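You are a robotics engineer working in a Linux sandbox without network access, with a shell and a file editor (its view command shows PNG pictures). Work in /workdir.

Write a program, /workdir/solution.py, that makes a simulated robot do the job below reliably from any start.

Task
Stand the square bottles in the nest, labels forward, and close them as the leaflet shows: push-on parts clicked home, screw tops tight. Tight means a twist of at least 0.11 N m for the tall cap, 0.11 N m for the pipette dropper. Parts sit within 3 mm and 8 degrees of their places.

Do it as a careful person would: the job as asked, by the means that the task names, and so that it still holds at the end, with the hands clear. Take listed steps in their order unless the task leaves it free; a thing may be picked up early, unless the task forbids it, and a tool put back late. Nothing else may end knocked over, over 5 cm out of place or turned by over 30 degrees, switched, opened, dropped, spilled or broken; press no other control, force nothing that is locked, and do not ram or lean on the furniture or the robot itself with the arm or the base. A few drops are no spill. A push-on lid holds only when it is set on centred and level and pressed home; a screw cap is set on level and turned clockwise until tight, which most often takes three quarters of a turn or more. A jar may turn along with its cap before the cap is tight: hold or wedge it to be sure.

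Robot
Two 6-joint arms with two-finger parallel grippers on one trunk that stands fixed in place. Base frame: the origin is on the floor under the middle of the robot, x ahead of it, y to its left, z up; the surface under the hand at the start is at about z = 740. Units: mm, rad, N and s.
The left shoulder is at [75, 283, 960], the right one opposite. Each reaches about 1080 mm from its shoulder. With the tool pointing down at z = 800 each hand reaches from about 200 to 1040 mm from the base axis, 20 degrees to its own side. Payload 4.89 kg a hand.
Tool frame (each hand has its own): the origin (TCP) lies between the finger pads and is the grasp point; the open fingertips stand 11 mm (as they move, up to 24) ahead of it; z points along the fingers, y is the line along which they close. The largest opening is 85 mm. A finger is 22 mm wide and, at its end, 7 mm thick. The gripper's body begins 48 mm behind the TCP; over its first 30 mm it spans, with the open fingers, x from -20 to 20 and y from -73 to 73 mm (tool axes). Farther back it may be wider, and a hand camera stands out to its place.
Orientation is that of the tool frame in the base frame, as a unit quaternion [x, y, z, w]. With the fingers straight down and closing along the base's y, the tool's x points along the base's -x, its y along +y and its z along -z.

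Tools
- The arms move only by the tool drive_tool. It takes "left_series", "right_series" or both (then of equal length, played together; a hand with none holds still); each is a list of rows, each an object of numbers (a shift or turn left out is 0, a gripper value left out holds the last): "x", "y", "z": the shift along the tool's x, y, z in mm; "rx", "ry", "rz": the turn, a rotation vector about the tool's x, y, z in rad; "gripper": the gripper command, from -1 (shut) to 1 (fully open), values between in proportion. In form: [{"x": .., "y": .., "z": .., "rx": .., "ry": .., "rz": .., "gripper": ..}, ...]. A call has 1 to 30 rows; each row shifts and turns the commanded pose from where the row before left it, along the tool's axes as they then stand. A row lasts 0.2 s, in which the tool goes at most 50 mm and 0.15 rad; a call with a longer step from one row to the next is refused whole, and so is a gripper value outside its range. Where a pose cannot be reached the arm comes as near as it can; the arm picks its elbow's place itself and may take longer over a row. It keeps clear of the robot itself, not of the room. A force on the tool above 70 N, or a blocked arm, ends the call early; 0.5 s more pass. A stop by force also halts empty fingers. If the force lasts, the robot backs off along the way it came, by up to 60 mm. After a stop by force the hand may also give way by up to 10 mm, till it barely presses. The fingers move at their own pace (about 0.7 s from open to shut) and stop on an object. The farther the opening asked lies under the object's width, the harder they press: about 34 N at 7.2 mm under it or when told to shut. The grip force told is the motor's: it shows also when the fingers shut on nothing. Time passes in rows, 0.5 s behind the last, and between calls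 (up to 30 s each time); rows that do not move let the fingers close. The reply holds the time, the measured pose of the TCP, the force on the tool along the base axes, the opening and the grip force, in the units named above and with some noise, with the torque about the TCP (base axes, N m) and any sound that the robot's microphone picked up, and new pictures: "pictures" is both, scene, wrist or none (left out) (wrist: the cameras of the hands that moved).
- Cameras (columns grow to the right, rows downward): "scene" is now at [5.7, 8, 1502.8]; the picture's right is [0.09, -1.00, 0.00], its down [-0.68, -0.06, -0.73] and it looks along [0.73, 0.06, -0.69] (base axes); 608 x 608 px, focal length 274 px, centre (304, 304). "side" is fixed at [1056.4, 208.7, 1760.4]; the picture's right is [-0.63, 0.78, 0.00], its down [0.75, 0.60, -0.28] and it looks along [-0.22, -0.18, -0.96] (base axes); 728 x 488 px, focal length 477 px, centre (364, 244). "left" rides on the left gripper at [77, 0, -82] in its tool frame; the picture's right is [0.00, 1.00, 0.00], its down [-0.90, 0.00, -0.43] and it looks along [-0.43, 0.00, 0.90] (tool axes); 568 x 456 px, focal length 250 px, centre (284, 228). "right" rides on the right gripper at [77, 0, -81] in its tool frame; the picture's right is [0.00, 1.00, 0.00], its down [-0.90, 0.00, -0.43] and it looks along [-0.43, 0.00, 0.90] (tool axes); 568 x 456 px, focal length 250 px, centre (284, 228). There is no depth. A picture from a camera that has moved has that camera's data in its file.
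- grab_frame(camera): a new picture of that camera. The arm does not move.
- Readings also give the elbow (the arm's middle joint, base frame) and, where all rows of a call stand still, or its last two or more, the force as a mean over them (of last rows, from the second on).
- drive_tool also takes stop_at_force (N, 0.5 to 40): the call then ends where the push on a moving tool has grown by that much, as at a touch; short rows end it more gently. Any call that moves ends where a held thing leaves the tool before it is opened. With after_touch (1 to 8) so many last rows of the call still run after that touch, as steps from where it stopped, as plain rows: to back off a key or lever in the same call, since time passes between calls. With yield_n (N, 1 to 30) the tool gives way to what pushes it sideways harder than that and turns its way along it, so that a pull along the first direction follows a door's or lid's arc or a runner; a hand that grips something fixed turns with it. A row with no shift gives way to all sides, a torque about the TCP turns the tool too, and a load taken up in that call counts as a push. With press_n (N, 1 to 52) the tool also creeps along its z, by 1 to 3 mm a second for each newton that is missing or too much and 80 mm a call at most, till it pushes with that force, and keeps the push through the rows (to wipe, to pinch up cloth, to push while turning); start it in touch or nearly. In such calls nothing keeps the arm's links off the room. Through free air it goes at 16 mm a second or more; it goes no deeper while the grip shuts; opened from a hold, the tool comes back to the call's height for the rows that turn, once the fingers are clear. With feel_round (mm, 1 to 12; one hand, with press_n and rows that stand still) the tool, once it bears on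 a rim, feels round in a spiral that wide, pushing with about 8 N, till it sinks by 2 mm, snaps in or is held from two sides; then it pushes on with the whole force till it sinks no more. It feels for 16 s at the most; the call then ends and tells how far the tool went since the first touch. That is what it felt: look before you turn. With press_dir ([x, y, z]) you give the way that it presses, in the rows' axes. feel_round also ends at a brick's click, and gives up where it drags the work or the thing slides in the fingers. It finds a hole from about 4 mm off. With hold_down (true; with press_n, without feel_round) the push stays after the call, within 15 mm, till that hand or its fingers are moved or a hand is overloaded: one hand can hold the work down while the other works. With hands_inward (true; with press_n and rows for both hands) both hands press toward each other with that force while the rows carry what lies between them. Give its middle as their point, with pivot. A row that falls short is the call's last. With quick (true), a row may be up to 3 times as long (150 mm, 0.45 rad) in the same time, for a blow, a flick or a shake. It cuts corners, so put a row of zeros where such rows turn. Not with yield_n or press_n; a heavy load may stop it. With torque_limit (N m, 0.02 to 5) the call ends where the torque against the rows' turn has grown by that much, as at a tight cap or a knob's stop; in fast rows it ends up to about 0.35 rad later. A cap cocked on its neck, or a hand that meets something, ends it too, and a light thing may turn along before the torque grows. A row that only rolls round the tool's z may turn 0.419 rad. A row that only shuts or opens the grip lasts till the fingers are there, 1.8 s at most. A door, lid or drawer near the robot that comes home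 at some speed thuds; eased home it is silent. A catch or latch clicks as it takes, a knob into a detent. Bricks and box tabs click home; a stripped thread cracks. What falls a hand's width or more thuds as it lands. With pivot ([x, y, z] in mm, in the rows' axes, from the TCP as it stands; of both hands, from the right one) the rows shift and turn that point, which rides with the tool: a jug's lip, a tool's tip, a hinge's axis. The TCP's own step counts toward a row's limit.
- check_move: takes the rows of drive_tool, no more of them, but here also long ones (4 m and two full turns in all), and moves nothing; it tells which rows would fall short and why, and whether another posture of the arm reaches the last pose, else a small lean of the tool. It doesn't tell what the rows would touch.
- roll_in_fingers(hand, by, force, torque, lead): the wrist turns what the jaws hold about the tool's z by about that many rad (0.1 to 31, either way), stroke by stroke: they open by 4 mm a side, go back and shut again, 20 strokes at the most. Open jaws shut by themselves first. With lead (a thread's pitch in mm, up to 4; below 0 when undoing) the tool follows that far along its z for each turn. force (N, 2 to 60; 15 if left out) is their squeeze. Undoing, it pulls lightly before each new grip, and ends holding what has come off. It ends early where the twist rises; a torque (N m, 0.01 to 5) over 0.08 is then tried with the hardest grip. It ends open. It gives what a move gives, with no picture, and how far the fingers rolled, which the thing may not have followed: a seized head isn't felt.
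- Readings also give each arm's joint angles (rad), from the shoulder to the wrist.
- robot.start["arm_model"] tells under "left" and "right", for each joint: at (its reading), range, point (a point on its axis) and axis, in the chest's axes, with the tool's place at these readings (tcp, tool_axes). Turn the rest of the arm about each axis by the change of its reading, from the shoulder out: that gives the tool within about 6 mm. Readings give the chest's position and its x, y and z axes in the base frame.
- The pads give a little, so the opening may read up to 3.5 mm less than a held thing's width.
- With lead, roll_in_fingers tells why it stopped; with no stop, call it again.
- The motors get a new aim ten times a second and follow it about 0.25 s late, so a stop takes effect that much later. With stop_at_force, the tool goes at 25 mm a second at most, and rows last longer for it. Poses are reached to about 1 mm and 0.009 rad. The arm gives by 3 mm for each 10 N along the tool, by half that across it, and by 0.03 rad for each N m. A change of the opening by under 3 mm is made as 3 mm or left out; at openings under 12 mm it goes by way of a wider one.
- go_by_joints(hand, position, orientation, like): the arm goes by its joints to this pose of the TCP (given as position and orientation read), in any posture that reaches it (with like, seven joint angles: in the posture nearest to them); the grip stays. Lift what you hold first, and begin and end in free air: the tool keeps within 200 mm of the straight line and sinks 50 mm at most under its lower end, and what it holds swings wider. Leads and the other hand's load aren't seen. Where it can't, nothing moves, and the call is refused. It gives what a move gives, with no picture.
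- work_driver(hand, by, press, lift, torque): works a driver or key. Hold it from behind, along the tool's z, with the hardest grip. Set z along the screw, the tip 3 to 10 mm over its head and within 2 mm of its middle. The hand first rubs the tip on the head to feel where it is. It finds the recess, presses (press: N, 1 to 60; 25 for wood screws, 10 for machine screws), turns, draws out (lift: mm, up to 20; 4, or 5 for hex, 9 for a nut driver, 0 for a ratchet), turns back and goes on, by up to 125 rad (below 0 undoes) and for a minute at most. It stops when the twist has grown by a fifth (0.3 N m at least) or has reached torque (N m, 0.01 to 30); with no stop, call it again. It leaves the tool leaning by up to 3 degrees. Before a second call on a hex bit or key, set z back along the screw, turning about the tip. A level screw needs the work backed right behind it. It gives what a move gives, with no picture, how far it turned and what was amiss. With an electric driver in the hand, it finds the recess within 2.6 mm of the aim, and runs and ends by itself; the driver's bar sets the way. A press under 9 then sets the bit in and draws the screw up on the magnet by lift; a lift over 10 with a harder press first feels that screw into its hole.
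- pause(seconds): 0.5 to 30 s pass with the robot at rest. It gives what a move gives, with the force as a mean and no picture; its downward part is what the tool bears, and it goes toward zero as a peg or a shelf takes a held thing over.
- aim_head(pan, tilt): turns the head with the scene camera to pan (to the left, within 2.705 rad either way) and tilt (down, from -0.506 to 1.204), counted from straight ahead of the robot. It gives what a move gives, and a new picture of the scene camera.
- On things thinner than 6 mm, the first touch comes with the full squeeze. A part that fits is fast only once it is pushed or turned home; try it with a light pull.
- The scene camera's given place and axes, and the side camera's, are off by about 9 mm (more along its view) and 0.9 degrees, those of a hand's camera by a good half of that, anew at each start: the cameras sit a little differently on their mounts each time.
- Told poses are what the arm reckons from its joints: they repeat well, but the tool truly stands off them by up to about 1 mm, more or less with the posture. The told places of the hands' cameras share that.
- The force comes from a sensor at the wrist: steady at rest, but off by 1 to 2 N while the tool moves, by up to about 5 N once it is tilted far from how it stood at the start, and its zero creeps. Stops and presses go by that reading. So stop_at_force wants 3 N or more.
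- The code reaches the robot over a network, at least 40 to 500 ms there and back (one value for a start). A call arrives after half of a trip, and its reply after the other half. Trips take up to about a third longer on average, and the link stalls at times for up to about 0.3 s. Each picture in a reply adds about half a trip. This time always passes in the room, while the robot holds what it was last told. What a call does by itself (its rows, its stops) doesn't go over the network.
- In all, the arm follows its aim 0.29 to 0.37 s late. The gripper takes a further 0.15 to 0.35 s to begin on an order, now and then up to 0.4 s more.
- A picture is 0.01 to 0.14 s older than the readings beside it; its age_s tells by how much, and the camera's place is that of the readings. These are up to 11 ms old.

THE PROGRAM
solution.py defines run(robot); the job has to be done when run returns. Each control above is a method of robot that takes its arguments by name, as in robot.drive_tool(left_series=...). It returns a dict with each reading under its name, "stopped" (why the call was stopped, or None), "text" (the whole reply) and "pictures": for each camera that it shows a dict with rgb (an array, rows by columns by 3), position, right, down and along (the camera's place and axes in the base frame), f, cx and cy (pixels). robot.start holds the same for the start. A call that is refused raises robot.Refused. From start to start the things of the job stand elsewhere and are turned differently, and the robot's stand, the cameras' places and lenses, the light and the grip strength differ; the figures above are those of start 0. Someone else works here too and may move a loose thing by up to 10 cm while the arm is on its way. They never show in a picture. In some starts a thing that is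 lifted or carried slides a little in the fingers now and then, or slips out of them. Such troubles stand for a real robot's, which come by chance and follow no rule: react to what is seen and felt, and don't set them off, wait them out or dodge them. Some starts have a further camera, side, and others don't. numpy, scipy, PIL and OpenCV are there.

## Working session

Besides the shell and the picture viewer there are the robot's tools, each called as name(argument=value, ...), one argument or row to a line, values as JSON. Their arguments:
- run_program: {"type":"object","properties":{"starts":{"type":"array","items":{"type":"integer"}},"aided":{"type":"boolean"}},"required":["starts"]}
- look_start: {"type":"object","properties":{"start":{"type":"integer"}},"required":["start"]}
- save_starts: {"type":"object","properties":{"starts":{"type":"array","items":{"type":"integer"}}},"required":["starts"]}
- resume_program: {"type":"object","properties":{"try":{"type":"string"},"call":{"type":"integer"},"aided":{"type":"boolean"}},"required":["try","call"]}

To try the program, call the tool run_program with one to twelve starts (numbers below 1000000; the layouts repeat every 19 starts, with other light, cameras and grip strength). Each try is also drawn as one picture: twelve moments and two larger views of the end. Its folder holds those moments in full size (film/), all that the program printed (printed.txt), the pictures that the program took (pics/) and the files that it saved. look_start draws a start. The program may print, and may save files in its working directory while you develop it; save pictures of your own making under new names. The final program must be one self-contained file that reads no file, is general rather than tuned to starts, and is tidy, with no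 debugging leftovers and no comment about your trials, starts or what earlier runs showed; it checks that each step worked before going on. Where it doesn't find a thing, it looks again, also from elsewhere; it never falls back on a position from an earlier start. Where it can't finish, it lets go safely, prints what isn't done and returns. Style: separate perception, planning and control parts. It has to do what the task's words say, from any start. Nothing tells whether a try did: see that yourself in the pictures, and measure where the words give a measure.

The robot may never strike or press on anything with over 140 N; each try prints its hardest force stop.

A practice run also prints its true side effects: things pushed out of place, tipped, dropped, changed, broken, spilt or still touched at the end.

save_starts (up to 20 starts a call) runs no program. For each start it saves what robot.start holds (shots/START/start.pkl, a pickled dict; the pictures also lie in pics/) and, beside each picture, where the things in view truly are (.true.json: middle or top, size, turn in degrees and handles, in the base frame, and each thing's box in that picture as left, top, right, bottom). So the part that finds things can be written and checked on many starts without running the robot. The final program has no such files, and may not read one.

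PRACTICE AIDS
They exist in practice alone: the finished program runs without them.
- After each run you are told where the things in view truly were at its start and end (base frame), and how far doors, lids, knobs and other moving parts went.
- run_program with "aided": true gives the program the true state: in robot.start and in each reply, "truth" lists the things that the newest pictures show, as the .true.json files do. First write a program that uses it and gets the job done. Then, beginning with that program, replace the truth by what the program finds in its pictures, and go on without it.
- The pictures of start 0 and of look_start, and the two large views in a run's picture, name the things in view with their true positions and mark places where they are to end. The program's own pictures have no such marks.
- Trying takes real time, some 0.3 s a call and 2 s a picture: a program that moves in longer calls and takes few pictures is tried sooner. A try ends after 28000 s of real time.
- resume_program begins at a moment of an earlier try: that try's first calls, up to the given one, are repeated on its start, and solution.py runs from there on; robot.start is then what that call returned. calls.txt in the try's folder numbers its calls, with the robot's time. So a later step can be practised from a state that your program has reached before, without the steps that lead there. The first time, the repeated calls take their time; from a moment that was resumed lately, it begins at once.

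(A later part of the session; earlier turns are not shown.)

```bash
cd /workdir && cat src/c1_camera.py src/c3_fitting.py
```

```text
# ======================================================================================================
# Perception: cameras and pictures
# ======================================================================================================

@dataclass
class Lens:
    """What is known of a camera: its place on its carrier, its zoom and the bias of the carrier's told place."""
    mount: np.ndarray
    zoom: float = 1.0
    bias: np.ndarray = (0.0, 0.0, 0.0)


def picture_pose(picture):
    """The told pose of the camera that took a picture."""
    u, _, v = np.linalg.svd(np.stack([picture["right"], picture["down"], picture["along"]], 1))
    return frame(u @ v, picture["position"])


def sample(image, pixels):
    """An image's values at an array of (column, row) places."""
    flat = pixels.reshape(-1, 2).astype(np.float32)
    rows = np.pad(flat, ((0, 256 - len(flat) % 256), (0, 0))).reshape(-1, 256, 2)
    values = np.concatenate([cv2.remap(image, rows[i:i + 30000], None, cv2.INTER_LINEAR,
                                       borderMode=cv2.BORDER_REPLICATE) for i in range(0, len(rows), 30000)])
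    return values.reshape((-1,) + image.shape[2:])[:len(flat)].reshape(pixels.shape[:-1] + image.shape[2:])


class View:
    """A picture with its camera, and the parts of the robot (in the carrier's frame) that hide things in it."""

    def __init__(self, picture, camera, carrier, lens, screens=()):
        self.rgb, self.camera, self.carrier, self.lens, self.screens = picture["rgb"], camera, carrier, lens, screens
        self.told_focal = picture["f"]
        self.centre = np.array([picture["cx"], picture["cy"]]) - 0.5
        self.size = np.array(self.rgb.shape[1::-1])
        self.smooth = cv2.GaussianBlur(self.rgb.astype(np.float32), (0, 0), 0.6)

    @property
    def tool(self):
        return shifted(self.carrier, self.lens.bias)

    @property
    def pose(self):
        return self.tool @ self.lens.mount

    @property
    def eye(self):
        return self.pose[:3, 3]

    @property
    def focal(self):
        return self.told_focal * self.lens.zoom

    def project(self, points):
        pose = self.pose
        local = (points - pose[:3, 3]) @ pose[:3, :3]
        return np.clip(local[..., :2] / np.maximum(local[..., 2:], 1e-3) * self.focal, -9e3, 9e3) + self.centre

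    def contains(self, pixels, border=3):
        return ((pixels >= border) & (pixels <= self.size - 1 - border)).all(-1)

    def on_level(self, pixels, z):
        """Where the rays through pixels meet a level plane."""
        flat = (np.asarray(pixels, float) - self.centre) / self.focal
        rays = np.concatenate([flat, np.ones_like(flat[..., :1])], -1) @ self.pose[:3, :3].T
        return self.eye + rays * (z - self.eye[2]) / np.minimum(rays[..., 2:], -1e-3)
# ======================================================================================================
# Perception: fitting the outlines of models to edges in pictures
# ======================================================================================================

def hidden(view, points, solids=()):
    """Whether the grippers or any of the solids stand between the points and the camera."""
    eye, to_tool = view.eye, inverse(view.tool)
    result = np.zeros(len(points), bool)
    for group, pts, at in ((solids, points, eye), (view.screens, carry(to_tool, points), carry(to_tool, eye))):
        for solid in group:
            result |= solid.blocks(pts, at)
    return result


def outline(view, shape, pose, solids=(), spacing=2.0):
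    """Visible points of a shape's silhouette and paint borders.

    Gives the points in the shape's frame, their outward normals in the picture, the paints on their inner and outer
    side (-1 for whatever lies behind) and the share of a full sample that each stands for.
    """
    eye = carry(inverse(pose), view.eye)
    facing = (((eye - shape.face_centres) * shape.face_normals).sum(1) > 0)[shape.edge_faces]
    faces = np.where(facing[:, :1], shape.edge_faces, shape.edge_faces[:, ::-1])
    paints, rim = shape.face_paints[faces], facing[:, 0] != facing[:, 1]
    border = facing.all(1) & (paints[:, 0] != paints[:, 1]) & (paints[:, 1] >= 0)
    ends = view.project(carry(pose, shape.edge_ends))
    spans = np.minimum(length(ends[:, 1] - ends[:, 0]), 700) / spacing
    counts = np.where((rim | border) & (paints[:, 0] >= 0) & (spans > 0.02), np.ceil(spans), 0).astype(int)
    edge = np.repeat(np.arange(len(counts)), counts)
    along = (np.arange(len(edge)) - (np.cumsum(counts) - counts)[edge] + 0.5) / counts[edge]
    tangent = shape.edge_ends[edge, 1] - shape.edge_ends[edge, 0]
    points = shape.edge_ends[edge, 0] + along[:, None] * tangent
    pixels = view.project(carry(pose, points))
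    normals = unit((view.project(carry(pose, points + 0.1 * unit(tangent))) - pixels)[:, ::-1] * [1, -1])
    inner = view.project(carry(pose, points + 0.1 * unit(shape.face_centres[faces[edge, 0]] - points))) - pixels
    normals *= -np.sign((normals * inner).sum(1))[:, None]
    rays = points + np.geomspace(1, 70, 14)[:, None, None] * unit(eye - points)
    keep = view.contains(pixels, 5) & ~shape.holds(rays, 0.15).any(0)
    world, camera = carry(pose, points[keep]), view.pose
    aside = 2.5 * (normals[keep] @ camera[:3, :2].T) * length(world - view.eye)[:, None] / view.focal
    world = world + 3 * unit(view.eye - world)
    keep[keep] = ~hidden(view, np.vstack([world + aside, world - aside]), solids).reshape(2, -1).any(0)
    paints = np.stack([paints[edge, 0], np.where(rim[edge], -1, paints[edge, 1])], 1)
    return points[keep], normals[keep], paints[keep], (spans[edge] / counts[edge])[keep]


class Edges:
    """The edges that a picture shows within some reach (in pixels) of a shape's outline."""

    STEP = 0.5

    def __init__(self, view, shape, pose, reach, solids=(), spacing=2.0):
        self.view = view
        self.points, self.normals, paints, self.shares = outline(view, shape, pose, solids, spacing)
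        pixels = view.project(carry(pose, self.points))
        steps = np.arange(-reach - 2, reach + 2.01, self.STEP)
        lines = pixels[:, None] + steps[:, None] * self.normals[:, None]
        colours = sample(view.smooth, lines)
        slope = length(colours[:, 2:] - colours[:, :-2])
        before, here, after = slope[:, 2:-4], slope[:, 3:-3], slope[:, 4:-2]
        inner, outer = view.paint_at(lines, paints[:, :1]), view.paint_at(lines, paints[:, 1:])
        outer = np.where(paints[:, 1:] < 0, 1 - inner, outer)
        worth = (0.1 + 0.9 * inner[:, :-8]) * (0.1 + 0.9 * outer[:, 8:]) * here ** 2 / (here ** 2 + 7.0 ** 2)
        worth *= (here >= before) & (here > after)
        best = (worth * np.sqrt(here) * np.exp(-0.5 * (steps[4:-4] / reach) ** 2)).argmax(1)
        at = np.arange(len(best)), best
        peak = 0.5 * (after[at] - before[at]) / np.maximum(2 * here[at] - before[at] - after[at], 1e-6)
        self.places = (pixels * self.normals).sum(1) + steps[4:-4][best] + self.STEP * np.clip(peak, -0.5, 0.5)
        self.worth = worth[at]

    def misfit(self, pose):
        """How far, in pixels, each edge lies outside the outline at this pose."""
        return self.places - (self.view.project(carry(pose, self.points)) * self.normals).sum(1)


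def improve(misfit, weights, values, spreads, scale, rounds=3):
    """Robust Gauss-Newton steps. The values are drawn toward zero, each as its spread allows."""
    spreads = np.asarray(spreads, float)
    for _ in range(rounds):
        errors = misfit(values)
        slopes = np.stack([(misfit(values + step) - errors) / 1e-3 for step in 1e-3 * np.eye(len(values))], 1)
        robust = weights / (1 + (errors / scale) ** 2) ** 2
        normal = slopes.T @ (robust[:, None] * slopes) + np.diag(spreads ** -2)
        values = values - np.linalg.solve(normal, slopes.T @ (robust * errors) + values / spreads ** 2)
    return values


def nudged(pose, values, about, axes=np.eye(3)):
    """A pose shifted by three values (mm) along the axes and turned by three more (degrees) about a point."""
    rotation = Rotation.from_rotvec(axes @ np.radians(values[3:6])).as_matrix()
    return shifted(turned_about(pose, about, rotation), axes @ values[:3])


def fit_pose(views, shape, pose, spreads, reaches=(5, 3, 2), solids=(), axes=np.eye(3), spacing=2.0):
    """The pose at which the shape's outline fits the views, and the share of the outline that edges then bear out.

    The spreads tell how far the pose may be off along and about the axes.
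    """
    about = carry(pose, (0, 0, shape.height / 2))
    values, support = np.zeros(7), 0.0
    for reach in reaches:
        found = [Edges(view, shape, nudged(pose, values, about, axes), reach, solids, spacing) for view in views]
        shares, worth = np.concatenate([e.shares for e in found]), np.concatenate([e.worth for e in found])
        if shares.sum() < 5:
            return pose, 0.0

        def misfit(v):
            moved = nudged(pose, v, about, axes)
            return np.concatenate([edges.misfit(moved) for edges in found]) - v[6]

        values = improve(misfit, 2 * shares * worth, values, [*spreads, 0.3], max(0.45 * reach, 0.9))
        support = np.average(np.exp(-0.5 * (misfit(values) / 0.8) ** 2) * np.minimum(3 * worth, 1), weights=shares)
    return nudged(pose, values, about, axes), support


def calibrate(views, board, solids, reaches):
    """Adjusts the lens of one hand's views till the board and the nest fit in all of them; gives the board's pose."""
    lens = views[0].lens
    offset = inverse(CAMERA_MOUNT) @ lens.mount
    values = np.concatenate([offset[:3, 3], np.degrees(turn_between(CAMERA_MOUNT, lens.mount)),
                             [100 * (lens.zoom - 1)], np.zeros(14)])
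    spreads = [4, 4, 8, .6, .6, .6] + [.4] + [20, 20, 3, .03, .03, 3] + [3, 3, .05, .01, .01, 1] + [.3, .3]

    def poses(v):
        lens.mount, lens.zoom = CAMERA_MOUNT @ nudged(np.eye(4), v[:6], np.zeros(3)), 1 + v[6] / 100
        moved = nudged(board, v[7:13], board[:3, 3])
        return moved, nudged(moved @ NEST_ON_BOARD, v[13:19], board[:3, 3])

    for reach in reaches:
        now = poses(values)
        found = [(k, Edges(view, shape, now[k], reach, solids, 6)) for view in views
                 for k, shape in enumerate((BOARD_TOP, NEST))]

        def misfit(v):
            moved = poses(v)
            return np.concatenate([edges.misfit(moved[k]) - v[19 + k] for k, edges in found])

        weights = np.concatenate([edges.shares * edges.worth for _, edges in found])
        values = improve(misfit, weights, values, spreads, max(0.4 * reach, 0.7))
    calibrate.debug = values, misfit(values), weights, found
    return poses(values)[0]
```

```bash
cd /workdir && cat src/d_planning.py src/e_control.py
```

```text
# ======================================================================================================
# Planning: the arms, collisions and paths
# ======================================================================================================

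class Arm:
    """Closed-form kinematics of one arm. The left arm is worked out as the mirror image of a right one."""

    def __init__(self, hand, start):
        model = start["arm_model"][hand]
        mirror = 1.0 if hand == "right" else -1.0
        self.mirror = np.diag([1.0, mirror, 1.0, 1.0])
        points = (np.array(model["point"] + [model["tcp"]]) + start["chest position"]) * [1, mirror, 1]
        base, _, _, elbow, wrist1, wrist2, flange, tcp = points
        inward = heading(90 + np.degrees(model["at"][0]))
        link = unit(np.array(model["axis"][5]) * [1, mirror, 1])
        self.base = base
        self.upper, self.fore = length(np.cross(elbow - base, inward)), length(wrist1 - elbow)
        self.offset = (wrist2 - base) @ inward
        self.wrist = abs((flange - wrist2) @ link)
        self.tool = length(np.cross(tcp - wrist2, link))
        self.limits = np.delete(np.array(model["range"]), 2, 0) + np.outer([.05, .05, .25, .08, .1, .08], [1, -1])
        self.limits[4, 0] = np.pi - self.limits[4, 1]

    def joints(self, poses):
        """The joint angles for tool poses, and whether each is within reach."""
        poses = self.mirror @ poses @ self.mirror
        centre = poses[..., :3, 3] - self.tool * poses[..., :3, 2] - self.base
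        radius = np.maximum(length(centre[..., :2]), self.offset + 1)
        pan = np.arctan2(centre[..., 1], centre[..., 0]) - np.arcsin(self.offset / radius)
        hand = spin(EZ, -np.degrees(pan)) @ poses[..., :3, :3] @ TOOL_DOWN
        pitch = np.arctan2(hand[..., 0, 2], hand[..., 2, 2])
        out = np.sqrt(radius ** 2 - self.offset ** 2) - self.wrist * np.cos(pitch)
        up = centre[..., 2] + self.wrist * np.sin(pitch)
        bend = (out ** 2 + up ** 2 - self.upper ** 2 - self.fore ** 2) / (2 * self.upper * self.fore)
        elbow = np.arccos(np.clip(bend, -1, 1))
        lift = np.arctan2(out, up) - np.arctan2(self.fore * np.sin(elbow), self.upper + self.fore * np.cos(elbow))
        q = np.stack([pan, lift, elbow, lift + elbow - pitch, np.arccos(np.clip(-hand[..., 1, 2], -1, 1)),
                      np.arctan2(-hand[..., 1, 0], hand[..., 1, 1])], -1)
        return q, ((q > self.limits[:, 0]) & (q < self.limits[:, 1])).all(-1)

    def rotations(self, q):
        """The tool's orientation at these joint angles."""
        d = np.degrees(q).T
        hand = spin(EZ, d[0]) @ spin(EY, d[1] + d[2] - d[3]) @ spin(EX, 90 - d[4]) @ spin(EZ, -d[5]) @ TOOL_DOWN
        return self.mirror[:3, :3] @ hand @ self.mirror[:3, :3]

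    def balls(self, q):
        """Centres and radii of balls that cover the links, for a stack of postures."""
        out, inward = heading(np.degrees(q[:, 0])), heading(90 + np.degrees(q[:, 0]))

        def leaning(angle):
            return np.sin(angle)[:, None] * out + np.cos(angle)[:, None] * EZ

        elbow = self.base + self.upper * leaning(q[:, 1])
        wrist1 = elbow + self.fore * leaning(q[:, 1] + q[:, 2])
        wrist2 = wrist1 + self.offset * inward
        link = leaning(q[:, 1] + q[:, 2] - q[:, 3] + np.pi / 2)
        tubes = [(wrist2 - 18 * link, wrist2 + self.wrist * link, 43, 5),
                 (wrist1 - 12 * inward, wrist2 - 35 * inward, 43, 5),
                 (elbow + 7 * inward, wrist1 + 7 * inward, 46, 12),
                 (elbow, elbow + 150 * inward, 64, 5),
                 ((self.base + elbow) / 2 + 138 * inward, elbow + 138 * inward, 57, 6)]
        centres = np.concatenate([np.linspace(a, b, n, axis=1) for a, b, _, n in tubes], 1)
        return centres @ self.mirror[:3, :3], np.concatenate([np.full(n, float(r)) for _, _, r, n in tubes])

    def way(self, a, b):
        """Poses along a straight line of the TCP, with the wrist turning the way that its joints allow."""
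        qa, qb = self.joints(a)[0], self.joints(b)[0]
        count = int(max(length(b[:3, 3] - a[:3, 3]) / 12, np.abs(qb - qa).max() / 0.07)) + 3
        poses = blend(a, b, np.linspace(0, 1, count))
        if length(turn_between(a, b)) > 0.3 or np.abs(qb - qa).max() > 2:
            poses[:, :3, :3] = self.rotations(np.linspace(qa, qb, count))
        return poses

    def strain(self, q):
        """A cost that grows toward a stretched elbow and toward the ends of the wrist's ranges."""
        room = np.minimum(q - self.limits[:, 0], self.limits[:, 1] - q)
        return (np.clip(1 - room / 0.35, 0, 1) ** 2).sum(-1)


class Space:
    """What one hand, at a given opening and with what it holds, has to keep clear of."""

    ARM_MARGIN, BODY_MARGIN, OTHER_ARM_MARGIN, FAR = 10.0, 4.0, 25.0, 30.0

    def __init__(self, arm, solids, opening, load=None, other_balls=None):
        self.arm, self.solids, self.other_balls = arm, solids, other_balls
        centres, radii = hand_balls(round(opening))
        radii = radii + self.BODY_MARGIN * (radii > 5)
        self.camera_balls = np.flatnonzero(centres[:, 0] > 60)
        if load is not None:
            centres, radii = np.vstack([centres, load[0]]), np.concatenate([radii, load[1]])
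        self.centres, self.radii = centres, radii

    def clearance(self, poses):
        """For each tool pose the least gap to anything, FAR at most; minus infinity if it is out of reach."""
        poses = poses.reshape(-1, 4, 4)
        q, within = self.arm.joints(poses)
        gaps = np.full(len(poses), -np.inf)
        for chunk in np.array_split(np.flatnonzero(within), within.sum() // 400 + 1):
            if len(chunk):
                gaps[chunk] = self._gaps(poses[chunk], q[chunk])
        return gaps

    def _gaps(self, poses, q):
        hand = carry(poses, self.centres)
        links, link_radii = self.arm.balls(q)
        centres = np.concatenate([hand, links], 1)
        radii = np.concatenate([self.radii, link_radii + self.ARM_MARGIN])
        low, high = centres.min(0), centres.max(0)
        middle, spread = (low + high) / 2, (high - low) / 2 + radii[:, None] + self.FAR
        own = length(hand[:, self.camera_balls, None] - links[:, None, 5:22]) - link_radii[5:22]
        gaps = np.minimum(3 * (own.min((1, 2)) - 25), self.FAR)
        for solid in self.solids:
            reach = np.abs(solid.pose[:3, :3]) @ solid.half
            near = (np.abs(middle - solid.pose[:3, 3]) < spread + reach).all(1)
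            if near.any():
                gaps = np.minimum(gaps, (solid.distance(centres[:, near]) - radii[near]).min(1))
        if self.other_balls is not None:
            others, other_radii = self.other_balls
            other_radii = other_radii + self.OTHER_ARM_MARGIN
            near = (np.abs(middle[:, None] - others) < spread[:, None] + other_radii[:, None]).all(2)
            i, j = np.nonzero(near & (radii > 1)[:, None])
            if len(i):
                gaps = np.minimum(gaps, (length(centres[:, i] - others[j]) - radii[i] - other_radii[j]).min(1))
        return gaps

    def clearance_along(self, *stages):
        """The least clearance over several stacks of poses; later stacks are tried only where there is hope."""
        gaps = self.clearance(stages[0])
        for poses in stages[1:]:
            alive = gaps > 0
            gaps[alive] = np.minimum(gaps[alive], self.clearance(poses[alive]))
        return gaps

    def _is_free(self, poses, margin, ends):
        """Whether a way keeps the margin; near the path's two ends, as little as they have will do."""
        q = self.arm.joints(poses)[0]
        if np.abs(np.diff(q, axis=0)).max() > 0.45:
            return False
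        need = np.full(len(poses), float(margin))
        for end, gap in ends:
            away = length(poses[:, :3, 3] - end[:3, 3]) + 60 * length(turn_between(end, poses))
            need = np.minimum(need, gap - 0.3 + 0.15 * away if np.isfinite(gap) else np.where(away < 40, gap, margin))
        return (self.clearance(poses) >= need).all()

    def _stations(self, start, goal, extra, rng):
        """Poses that a path may go through."""
        stations = []
        for end, other in ((start, goal), (goal, start)):
            inward = unit((self.arm.base - end[:3, 3]) * [1, 1, 0])
            stations += [backed(end, 50), backed(end, 110)]
            for rise in (30, 70, 120, 200, 300):
                stations += [shifted(end, rise * EZ), shifted(end, rise * (EZ + 0.5 * inward)),
                             frame(other[:3, :3], end[:3, 3] + rise * EZ)]
        direct = self.arm.way(start, goal)
        for _ in range(extra):
            rotation = direct[rng.integers(len(direct)), :3, :3]
            if rng.random() < 0.4:
                rotation = axes_from(-EZ, np.cross(rotation[:, 1], -EZ))
            at = direct[rng.integers(len(direct)), :3, 3] + rng.uniform([-150, -150, 0], [120, 150, 320])
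            stations.append(frame(rotation, at))
        return np.array(stations)

    def path(self, start, goal):
        """A list of straight ways from start to goal (a lazy roadmap search), or None."""
        rng = np.random.default_rng(0)
        ends = [(end, self.clearance(end)[0]) for end in (start, goal)]
        for margin, extra in ((18, 20), (12, 60), (5, 120)):
            stations = self._stations(start, goal, extra, rng)
            nodes = np.concatenate([[start, goal], stations[self.clearance(stations) > margin / 2]])
            q, at = self.arm.joints(nodes)[0], nodes[:, :3, 3]
            cost = np.hypot(length(at[:, None] - at), 90 * length(q[:, None, 3:] - q[:, 3:])) + 30
            done, queue = {0: []}, [(cost[0, j] + cost[j, 1], cost[0, j], 0, j) for j in range(1, len(nodes))]
            heapq.heapify(queue)
            for _ in range(6000):
                if not queue:
                    break
                _, spent, i, j = heapq.heappop(queue)
                if j in done:
                    continue
                way = self.arm.way(nodes[i], nodes[j])
                if not self._is_free(way, margin, ends):
                    continue
                done[j] = done[i] + [way]
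                if j == 1:
                    return done[j]
                for k in set(range(len(nodes))) - set(done):
                    heapq.heappush(queue, (spent + cost[j, k] + cost[k, 1], spent + cost[j, k], j, k))
        return None


def view_poses(target, distances, directions, rows=(-0.55, -0.2)):
    """Tool poses whose camera has the target clear above the fingers, with each one's direction from the target."""
    index, distance, row, roll = grid(range(len(directions)), distances, rows, np.arange(0, 360, 20))
    toward = unit(np.asarray(directions, float))[index]
    in_picture = axes_from(np.stack([0 * row, row, 0 * row + 1], -1), EX)
    rotation = axes_from(-toward, EY + 0.01 * EX) @ spin(EZ, roll) @ np.swapaxes(in_picture, 1, 2)
    return frame(rotation, target + distance[:, None] * toward) @ inverse(CAMERA_MOUNT), toward


def dome(leans, step=20):
    """Directions that lean from the vertical by the given angles, to all sides."""
    lean, azimuth = grid(leans, np.arange(0, 360, step))
    keep = (lean > 0) | (azimuth == 0)
    return (heading(azimuth) * np.sin(np.radians(lean))[:, None] + np.cos(np.radians(lean))[:, None] * EZ)[keep]
# ======================================================================================================
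# Control
# ======================================================================================================

class Trouble(Exception):
    """A step did not go as planned."""


class Rig:
    """The robot's arms, grippers and cameras, worked by poses in the base frame."""

    ROW_LIMIT = 30

    def __init__(self, robot):
        self.robot, self.reply = robot, robot.start
        self.arms = {hand: Arm(hand, robot.start) for hand in HANDS}
        self.lenses = {hand: Lens(CAMERA_MOUNT) for hand in HANDS}
        self._aims = {hand: self._told(hand) for hand in HANDS}

    def _told(self, hand):
        return frame(Rotation.from_quat(self.reply[hand + "_orientation"]).as_matrix(), self.reply[hand + "_position"])

    def pose(self, hand):
        return shifted(self._told(hand), self.lenses[hand].bias)

    def aim(self, hand):
        """The pose that the hand was last told to take."""
        return shifted(self._aims[hand], self.lenses[hand].bias)

    def opening(self, hand):
        return self.reply[hand + "_grip_width"]

    def force(self, hand):
        return np.array(self.reply[hand + "_ft_force"])

    def balls(self, hand):
        """Balls that cover an arm and its hand as they stand."""
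        links, link_radii = self.arms[hand].balls(np.delete(self.reply[hand + "_joint angles"], 2)[None])
        centres, radii = hand_balls(round(self.opening(hand)))
        return np.vstack([links[0], carry(self.pose(hand), centres[::3])]), np.concatenate([link_radii, radii[::3] + 8])

    def drive(self, hand, poses, **options):
        """One call that takes the hand through the poses, a row for each; tells why it stopped, if it did."""
        poses = shifted(np.array(poses), -np.asarray(self.lenses[hand].bias))
        steps = inverse(np.concatenate([[self._aims[hand]], poses[:-1]])) @ poses
        values = np.hstack([steps[:, :3, 3].round(4), Rotation.from_matrix(steps[:, :3, :3]).as_rotvec().round(6)])
        rows = [dict(zip(("x", "y", "z", "rx", "ry", "rz"), map(float, row))) for row in values]
        self.reply = self.robot.drive_tool(**{hand + "_series": rows}, **options)
        self._aims[hand] = self._told(hand) if self.reply["stopped"] else poses[-1]
        return self.reply["stopped"]

    def follow(self, hand, ways, pace=1.0):
        """Runs along straight ways, easing in and out of each, and comes to rest."""
        poses = []
        for way in ways:
            shift, turn = length(np.diff(way[:, :3, 3], axis=0)).max(), length(turn_between(way[:-1], way[1:])).max()
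            count = int((len(way) - 1) * max(shift / 30, turn / 0.092) / pace) + 3
            s = np.arange(1, count + 1) / count
            for place in (3 * s ** 2 - 2 * s ** 3) * (len(way) - 1):
                i = min(int(place), len(way) - 2)
                poses.append(blend(way[i], way[i + 1], [place - i])[0])
            poses.append(way[-1])
        poses += [poses[-1]]
        for i in range(0, len(poses), self.ROW_LIMIT):
            if self.drive(hand, poses[i:i + self.ROW_LIMIT]):
                raise Trouble(self.reply["stopped"])

    def grip(self, hand, opening):
        """Drives the fingers to an opening and tells the one that they reached."""
        command = float(np.clip(2 * opening / FULL_OPENING - 1, -1, 1))
        self.reply = self.robot.drive_tool(**{hand + "_series": [{"gripper": command}, {}]})
        return self.opening(hand)

    def view(self, hand):
        """A new picture from a hand that is at rest."""
        picture = self.robot.grab_frame(camera=hand)["pictures"][hand]
        carrier = frame(picture_pose(picture)[:3, :3] @ CAMERA_MOUNT[:3, :3].T, self._told(hand)[:3, 3])
        other = inverse(self.pose(hand)) @ self.pose(OTHER[hand])
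        screens = hand_solids(self.opening(hand)) + [s.placed(other) for s in hand_solids(self.opening(OTHER[hand]))]
        return View(picture, hand, carrier, self.lenses[hand], screens)
```

```bash
cd /workdir && cat dev/x_collect.py dev/data.py dev/t4.py dev/build.py dev/mont.py dev/tab.py
```

```text
import pickle
def run(robot):
    rig=Rig(robot);log=[]
    T={t['name']:t for t in robot.start['truth']}
    def snap(h,tag):
        v=rig.view(h);log.append((tag,v,robot.last_truth));return v
    g=robot.grab_frame
    class W:
        def __getattr__(s,k): return getattr(robot0,k)
        def grab_frame(s,**k):
            r=robot0.grab_frame(**k);s.last_truth=r['truth'];T.update({t['name']:t for t in r['truth']});return r
    robot0=robot;robot=W();rig.robot=robot
    for h in HANDS:
        p=rig.pose(h);rig.follow(h,[blend(p,shifted(p,EZ*max(1,1090-p[2,3])),[0,1])])
        snap(h,'up')
    b=np.array([*T['closure trial board']['centre'][:2],740]);B=frame(at=b)
    solids=[s.placed(B) for s in [Solid.between((-420,-700,0),(420,500,270))]+SIDE_BENCH]
    def look(h,target,dist,az,lean,yaw,tag):
        sg=1 if h=='right' else -1
        target=b+[target[0],-sg*target[1],8];want=heading(az*sg)*np.sin(np.radians(lean))+EZ*np.cos(np.radians(lean))
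        P,D=view_poses(target,[dist,dist+60],dome([0,12,24,36,48]))
        sp=Space(rig.arms[h],solids,85,None,rig.balls(OTHER[h]))
        q,ok=rig.arms[h].joints(P)
        cost=angle_between(D,want)+0.5*angle_between(P[:,:3,1],heading(90+yaw*sg))+15*rig.arms[h].strain(q)+0.3*length((P@CAMERA_MOUNT)[:,:3,3]-target)+0.1*angle_between(P[:,:3,2],-EZ)
        idx=np.flatnonzero(ok);idx=idx[np.argsort(cost[idx])][:1500];idx=idx[sp.clearance(P[idx])>12]
        for i in idx[:3]:
            ways=sp.path(rig.aim(h),P[i])
            if ways:
                rig.follow(h,ways);e=rig.pose(h)[:3,3]-P[i,:3,3]
                log.append(('err',h,e,turn_between(rig.pose(h),P[i]),len(ways),rig.reply['time']))
                return snap(h,tag)
        print('no view',h,target)
    for h in HANDS:
        look(h,(-20,190),420,0,0,80,'high');look(h,(-170,100),430,-40,25,145,'high')
    lf=T['closure trial leaflet']
    solids=[s.placed(B) for s in [Solid.between((-420,-700,0),(420,500,98))]+SIDE_BENCH]
    if lf['tilt']<10:
        F=frame(spin(EZ,lf['yaw']-90),[*lf['centre'][:2],740])
        solids+=[Solid.between((-4,-210,0),(0,210,322)).placed(F@LEAFLET_FACE).grown(8),Solid.between((-96,-150,0),(-40,150,200)).placed(F)]
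    else: solids+=[Solid.between((-240,-200,-100),(240,200,125)).placed(frame(at=lf['centre']))]
    for h in HANDS:
        for a in [((20,20),260,-30,25,150),((130,60),270,-90,10,90),((20,0),260,180,22,0),((-60,200),270,60,20,-70),((130,300),280,180,5,0),((-70,300),280,0,10,140)]:
            look(h,*a,'low')
        keep=solids
        for n in SHAPES:
            if n.replace(' bottle',' square bottle') not in T: continue
            t=T[n.replace(' bottle',' square bottle')];c=np.array(t['centre'])
            if (c[1]>0)!=(h=='left'): continue
            sg=1 if h=='right' else -1
            solids=[Solid.between((-420,-700,0),(420,500,30)).placed(B),Solid.between((-130,-660,0),(40,-380,80)).placed(B)]+[s.placed(B) for s in HOLDERS]+[s.placed(B@NEST_ON_BOARD) for s in NEST.solids]+keep[1:]+[Solid(frame(at=u['centre']),(45,45,45)) for k,u in T.items() if 'square' in k]
            for az in (90,-90):
                look(h,(c[0]-b[0],-sg*(c[1]-b[1])),215 if 'bottle' in n else 160,sg*(t['yaw']+az),36,60,'close '+n)
        solids=keep
        look(h,(0,380),400,0,0,0,'park')
    pickle.dump([(l[0],dict(l[1].__dict__,lens=None,screens=[(s.pose,s.half,s.corner) for s in l[1].screens]),l[2]) if l[0]!='err' else l for l in log],open('log.pkl','wb'))
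    pickle.dump(robot.start,open('start.pkl','wb'))
import pickle,glob,time
from sol import *
np.set_printoptions(suppress=True,precision=2,linewidth=220)
STARTS=[0,1,3,5,6,7,9,10,13,14,15]
def load(s,run='008'):
    L=pickle.load(open(f'/workdir/runs/{run}_start{s}/log.pkl','rb'));lens={h:Lens(CAMERA_MOUNT) for h in HANDS};V=[];T={}
    for l in L:
        if l[0]=='err': continue
        d=l[1];v=View(dict(rgb=d['rgb'],f=d['told_focal'],cx=284,cy=228),d['camera'],d['carrier'],lens[d['camera']],[Solid(*a) for a in d['screens']])
        v.tag=l[0];v.truth={t['name'].replace(' square',''):t for t in l[2]};T.update(v.truth);V.append(v)
    return V,lens,T,pickle.load(open(f'/workdir/runs/{run}_start{s}/start.pkl','rb'))
from data import *
import sol
def paint_at(v,px,p):
    c=sample(v.smooth,px);y=(c[...,0]+c[...,1]-2*c[...,2])/(c.sum(-1)+20);L=c.mean(-1)
    return np.where(p==0,(y>0.15)&(L>90),(y<0.13)&(L>110))*1.0
if not hasattr(View,'paint_at'): View.paint_at=paint_at
out={}
for s in STARTS:
    V,lens,T,S=load(s);b=np.array([*T['closure trial board']['centre'][:2],740])
    for h in HANDS:
        t=time.time()
        B=calibrate([v for v in V if v.camera==h and v.tag in('up','high')],frame(at=b+[8,-8,0]),[],(14,10,6,3))
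        B=calibrate([v for v in V if v.camera==h and v.tag in('up','high','low')],B,[],(6,3,2,2))
        x,e,w,f=calibrate.debug
        print(s,h[0],x[:7],'board',B[:3,3]-b,np.degrees(turn_between(np.eye(4),B)),'nest',x[[13,14,18]],x[19:],'res %.2f'%np.median(abs(e[w>.5])),'%.1fs'%(time.time()-t))
        out[s,h]=(lens[h].mount,lens[h].zoom,b-B[:3,3])
pickle.dump(out,open('dev/cals.pkl','wb'))
import sys,glob
files=sorted(glob.glob('/workdir/src/*.py'))
body='\n\n'.join(open(f).read().rstrip('\n')+'\n' for f in files)
open('/workdir/dev/sol.py','w').write(body)
if sys.argv[1:]!=['-']:
    open('/workdir/solution.py','w').write(body+''.join('\n\n'+open(f).read() for f in sys.argv[1:]))
import sys
from PIL import Image, ImageDraw
def mont(files,out,cols=2,scale=1.0,crop=None,labels=None):
    ims=[]
    for i,f in enumerate(files):
        im=Image.open(f).convert('RGB') if isinstance(f,str) else Image.fromarray(f)
        if crop: im=im.crop(crop)
        im=im.resize((int(im.width*scale),int(im.height*scale)),Image.BICUBIC)
        ImageDraw.Draw(im).text((3,3),labels[i] if labels else (f[-34:] if isinstance(f,str) else str(i)),fill=(255,0,255))
        ims.append(im)
    w=max(i.width for i in ims);h=max(i.height for i in ims)
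    rows=(len(ims)+cols-1)//cols
    M=Image.new('RGB',(w*cols,h*rows))
    for k,im in enumerate(ims): M.paste(im,((k%cols)*w,(k//cols)*h))
    M.save(out)
if __name__=='__main__':
    mont(sys.argv[4:],sys.argv[1],int(sys.argv[2]),float(sys.argv[3]))
import json,glob,sys
def truth(s):
    T={}
    for f in glob.glob(f'/workdir/shots/{s}/pics/*.true.json'):
        for t in json.load(open(f))['things']: T[t['name']]=t
    return T
if __name__=='__main__':
  for s in map(int,sys.argv[1:]):
    T=truth(s); print('---',s)
    for n in sorted(T):
        t=T[n]
        if any(k in n for k in ['bottle','cap','spout','insert','dropper','trial']):
            print(' ',n[:22].ljust(22),[int(a) for a in t['centre']],[int(a) for a in t.get('size')] if s<3 or 'leaf' in n and 0 else '',int(t.get('yaw')),t.get('tilt'))
    print('   other:',[(n,[int(a) for a in T[n]['centre']]) for n in T if not any(k in n for k in ['bottle','cap','spout','insert','dropper','trial','arm'])])
```

View /workdir/start0/pics/000_scene.png

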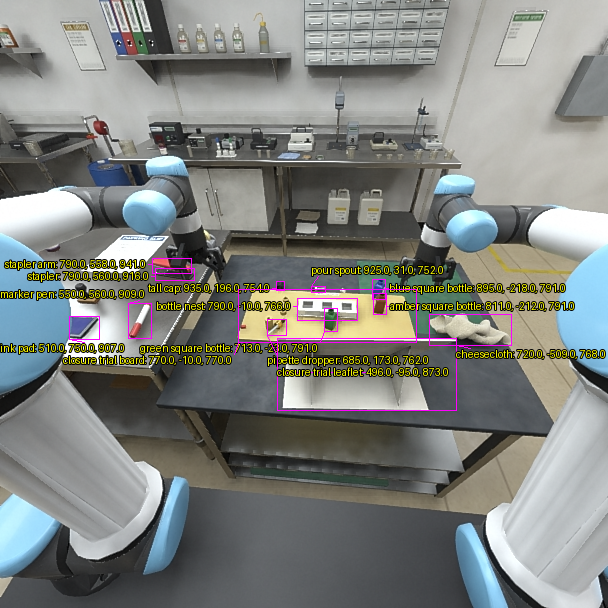

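View /workdir/start0/pics/000_side.png

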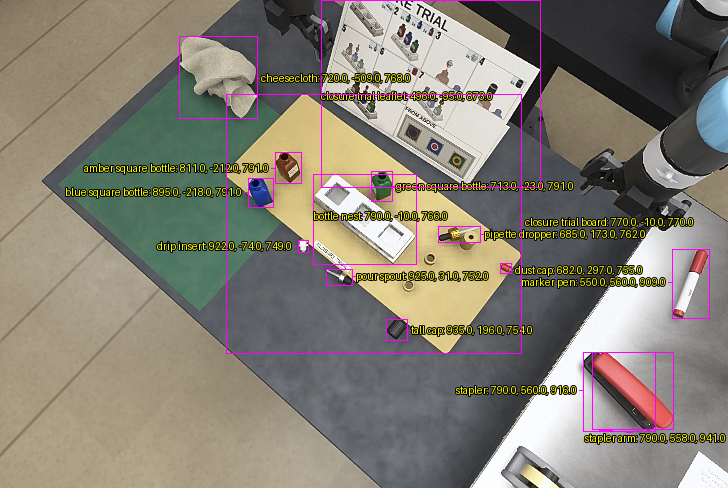

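```bash
cd /workdir && python3 dev/tab.py 0 1 2 3 4 5 6 7 8 9 10 11 12 13 14 15 16 17 18 | grep -v other | awk '{printf "%s |", $0} /tall/{print ""}' | sed 's/  */ /g; s/closure trial //g; s/ square bottle//g'; cat shots/3/pics/*scene*.true.json | head -c 1500
```

```text
--- 0 | amber [811, -212, 791] [37, 37, 86] 176 0 | blue [895, -218, 791] [37, 37, 86] -27 0 | bottle nest [790, -10, 766] [230, 80, 36] 90 0 | board [770, -10, 770] [640, 280, 60] 90 0 | leaflet [496, -95, 873] [420, 193, 265] 94 0 | drip insert [922, -74, 749] [21, 21, 26] -24 115 | dust cap [682, 297, 755] [15, 15, 19] 11 90 | green [713, -23, 791] [37, 37, 86] 64 0 | pipette dropper [685, 173, 762] [29, 29, 95] 56 90 | pour spout [925, 31, 752] [25, 25, 60] -76 90 | tall cap [935, 196, 754] [29, 29, 33] 90 90 |
--- 1 | amber [877, -239, 764] [37, 37, 86] 90 90 | blue [833, -367, 758] [37, 37, 86] 34 90 | bottle nest [690, -10, 766] [230, 80, 36] 90 0 | board [670, -10, 770] [640, 280, 60] 90 0 | leaflet [397, -13, 873] [420, 193, 265] 93 0 | drip insert [790, -14, 758] [21, 21, 26] -71 90 | dust cap [842, 252, 747] [15, 15, 19] 49 88 | green [571, -99, 791] [37, 37, 86] -7 0 | pipette dropper [734, 318, 754] [29, 29, 95] 154 90 | pour spout [766, 95, 760] [25, 25, 60] 2 90 | tall cap [579, 336, 754] [29, 29, 33] -178 90 |
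--- 2 | amber [776, -263, 791] [37, 37, 86] 122 0 | blue [851, -94, 791] [37, 37, 86] 118 0 | bottle nest [740, 40, 766] [230, 80, 36] 90 0 | board [720, 40, 770] [640, 280, 60] 90 0 | leaflet [452, 80, 873] [420, 193, 265] 94 0 | drip insert [834, 144, 758] [21, 21, 26] 167 90 | dust cap [812, 280, 755] [15, 15, 19] 155 90 | green [653, 32, 791] [37, 37, 86] -9 0 | pipette dropper [628, 325, 763] [29, 29, 95] -62 90 | pour spout [872, 54, 752] [25, 25, 60] 154 90 | tall cap [748, 340, 764] [29, 29, 33] -25 0 |
--- 3 | amber [879, -193, 791] 20 0 | blue [814, -157, 791] -147 0 | bottle nest [790, 40, 766] 90 0 | board [770, 40, 770] 90 0 | leaflet [499, -4, 873] 90 0 | drip insert [924, -9, 749] -178 115 | dust cap [652, 213, 755] 165 90 | green [676, -18, 791] 91 0 | pipette dropper [628, 306, 763] 49 90 | pour spout [940, 46, 752] -88 90 | tall cap [816, 264, 764] -130 0 |
--- 4 | amber [849, -263, 791] -112 0 | blue [762, -230, 791] -156 0 | bottle nest [740, -10, 766] 90 0 | board [720, -10, 770] 90 0 | leaflet [443, -36, 873] 89 0 | drip insert [892, 110, 750] -141 90 | dust cap [697, 219, 755] -24 88 | green [644, -239, 791] 95 0 | pipette dropper [580, 266, 762] -20 90 | pour spout [784, 139, 761] -100 90 | tall cap [853, 279, 764] 86 0 |
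--- 5 | amber [803, -333, 758] -75 90 | blue [660, -349, 760] 111 88 | bottle nest [690, 40, 766] 90 0 | board [670, 40, 770] 90 0 | leaflet [402, 100, 873] 89 0 | drip insert [833, 46, 750] -9 90 | dust cap [510, 208, 747] -180 90 | green [556, 91, 791] -34 0 | pipette dropper [584, 330, 763] 33 90 | pour spout [800, 144, 760] 154 90 | tall cap [713, 359, 764] 44 0 |
--- 6 | amber [844, -358, 791] -61 0 | blue [838, -271, 791] 28 0 | bottle nest [740, -60, 766] 90 0 | board [720, -60, 770] 90 0 | leaflet [446, -25, 873] 91 0 | drip insert [889, -102, 750] 43 90 | dust cap [846, 247, 755] 79 90 | green [618, -117, 791] 26 0 | pipette dropper [658, 246, 763] -109 90 | pour spout [823, -110, 760] 120 90 | tall cap [833, 203, 764] 46 0 |
--- 7 | amber [718, -176, 791] 5 0 | blue [797, -194, 791] -97 0 | bottle nest [690, -10, 766] 90 0 | board [670, -10, 770] 90 0 | leaflet [812, 241, 835] 170 91 | drip insert [848, 42, 751] 25 70 | dust cap [520, 246, 748] -87 90 | green [595, -219, 791] -8 0 | pour spout [829, 93, 752] -113 90 | tall cap [679, 271, 764] -69 0 |
--- 8 | amber [902, -337, 758] 99 90 | blue [782, -257, 791] -54 0 | bottle nest [840, 40, 766] 90 0 | board [820, 40, 770] 90 0 | leaflet [548, -10, 873] 91 0 | drip insert [952, 32, 758] 43 90 | dust cap [765, 230, 755] 50 90 | green [708, -162, 791] 171 0 | pipette dropper [807, 351, 763] -2 90 | pour spout [951, 111, 760] 126 90 | tall cap [683, 201, 764] 154 0 |
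--- 9 | amber [859, -278, 791] -82 0 | blue [847, -432, 758] 113 90 | bottle nest [740, -60, 766] 90 0 | board [720, -60, 770] 90 0 | leaflet [441, 2, 873] 90 0 | drip insert [820, 39, 758] -154 90 | dust cap [622, 112, 755] 160 90 | green [658, -187, 791] 82 0 | pipette dropper [723, 259, 763] -23 90 | pour spout [956, -55, 753] -8 90 | tall cap [668, 256, 764] 15 0 |
--- 10 | amber [794, -248, 791] 73 0 | blue [793, -162, 791] -104 0 | bottle nest [690, 40, 766] 90 0 | board [670, 40, 770] 90 0 | drip insert [844, 127, 750] 110 90 | dust cap [632, 289, 755] -168 90 | green [556, -99, 791] 84 0 | pipette dropper [672, 368, 755] 87 90 | pour spout [794, -66, 760] -79 90 | tall cap [565, 303, 764] 30 0 |
--- 11 | amber [703, -489, 764] -180 90 | blue [957, -373, 758] -172 90 | leaflet [505, -181, 873] 93 0 | drip insert [872, -75, 759] -148 90 | dust cap [889, 95, 755] 36 90 | green [713, -121, 791] -85 0 | pipette dropper [805, 187, 762] -70 90 | pour spout [900, -23, 760] -133 90 | tall cap [703, 183, 764] -169 0 |
--- 12 | amber [906, -235, 791] -154 0 | blue [980, -331, 758] 157 90 | bottle nest [790, -60, 766] 90 0 | board [770, -60, 770] 90 0 | leaflet [506, -51, 873] 87 0 | drip insert [873, -15, 758] 2 90 | dust cap [898, 285, 747] 115 88 | green [701, -349, 791] -57 0 | pipette dropper [877, 124, 763] 72 90 | pour spout [884, -146, 760] -72 90 | tall cap [676, 198, 764] 49 0 |
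--- 13 | amber [766, -256, 791] 71 0 | blue [963, -76, 758] -65 90 | bottle nest [790, 40, 766] 90 0 | board [770, 40, 770] 90 0 | leaflet [507, 62, 873] 87 0 | drip insert [903, 2, 758] 113 90 | dust cap [712, 220, 755] -49 90 | green [756, -152, 791] 164 0 | pipette dropper [880, 234, 763] 78 90 | pour spout [889, 186, 760] -115 90 | tall cap [755, 359, 764] 170 0 |
--- 14 | amber [919, -432, 758] -171 90 | blue [940, -232, 791] -148 0 | bottle nest [840, -60, 766] 90 0 | board [820, -60, 770] 90 0 | leaflet [551, -49, 873] 89 0 | drip insert [978, -150, 750] -97 90 | dust cap [867, 195, 755] 49 90 | green [689, -152, 791] 62 0 | pipette dropper [750, 301, 754] -69 90 | pour spout [999, 5, 753] -31 90 | tall cap [841, 240, 764] 81 0 |
--- 15 | amber [661, -451, 760] -114 88 | blue [791, -373, 791] -130 0 | bottle nest [690, -60, 766] 90 0 | board [670, -60, 770] 90 0 | leaflet [797, 211, 820] -174 97 | green [606, -313, 791] -71 0 | pour spout [897, -224, 753] -31 90 | tall cap [610, 210, 764] 60 0 |
--- 16 | amber [758, -275, 791] -162 0 | blue [852, -217, 791] -30 0 | bottle nest [740, 40, 766] 90 0 | board [720, 40, 770] 90 0 | leaflet [459, 44, 873] 90 0 | drip insert [885, 95, 749] 9 115 | dust cap [797, 398, 747] -93 90 | green [653, -56, 791] -40 0 | pipette dropper [639, 382, 754] 54 90 | pour spout [872, 191, 752] -146 90 | tall cap [717, 337, 764] -118 0 |
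--- 17 | amber [919, -183, 758] -177 90 | blue [797, -336, 791] 114 0 | bottle nest [740, -60, 766] 90 0 | board [720, -60, 770] 90 0 | leaflet [448, -98, 873] 86 0 | drip insert [813, -40, 759] 30 90 | dust cap [681, 256, 755] 82 88 | green [622, 19, 791] -118 0 | pipette dropper [578, 235, 754] 110 90 | pour spout [894, -106, 752] 142 90 | tall cap [778, 234, 764] -80 0 |
--- 18 | amber [796, -198, 791] -140 0 | blue [785, -91, 791] -15 0 | bottle nest [690, 90, 766] 90 0 | board [670, 90, 770] 90 0 | leaflet [408, -32, 873] 90 0 | drip insert [769, -3, 758] 36 90 | dust cap [743, 288, 755] 9 90 | green [577, -189, 791] -112 0 | pipette dropper [741, 417, 754] -157 90 | pour spout [837, 184, 752] -50 93 | tall cap [545, 372, 764] 140 0 |
{"time_s": 0.0, "things": [{"name": "amber square bottle", "centre": [879.0, -193.0, 791.0], "size": [37.0, 37.0, 86.0], "yaw": 20.0, "tilt": 0, "foot_top_z": [748.0, 834.0], "box": [376, 277, 390, 298]}, {"name": "blue square bottle", "centre": [814.0, -157.0, 791.0], "size": [37.0, 37.0, 86.0], "yaw": -147.0, "tilt": 0, "foot_top_z": [748.0, 834.0], "box": [365, 286, 381, 310]}, {"name": "green square bottle", "centre": [676.0, -18.0, 791.0], "size": [37.0, 37.0, 86.0], "yaw": 91.0, "tilt": 0, "foot_top_z": [748.0, 834.0], "box": [327, 309, 339, 330]}, {"name": "drip insert", "centre": [924.0, -9.0, 749.0], "size": [21.0, 21.0, 26.0], "yaw": -178.0, "tilt": 115, "foot_top_z": [732.0, 766.0]}, {"name": "tall cap", "centre": [816.0, 264.0, 764.0], "size": [29.0, 29.0, 33.0], "yaw": -130.0, "tilt": 0, "foot_top_z": [748.0, 781.0], "box": [257, 285, 265, 297]}, {"name": "pour spout", "centre": [940.0, 46.0, 752.0], "size": [25.0, 25.0, 60.0], "yaw": -88.0, "tilt": 90, "foot_top_z": [740.0, 765.0], "box": [313, 275, 328, 281]}, {"name": "dust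 cap", "centre": [652.0, 213.0, 755.0], "size": [15.0, 15.0, 19.0], "yaw": 165.0, "tilt": 90, "foot_top_z": [748.0, 763.0]}, {"name": "pipette dropper", "centre": [628.0, 306.0, 763.0], "size": [29.0, 29.0, 95.0], "yaw": 49.0, "tilt": 90, "foot_top_z": [748.0, 777.0], "box": [223, 320, 248, 331]}, {"name": "closure trial leaflet", "centre": [499.0, -4.0, 873.0], "size": [420.0, 193.0, 265.0], "yaw": 90.0, "tilt": 0, "foot_top_z": [740.0, 100
```

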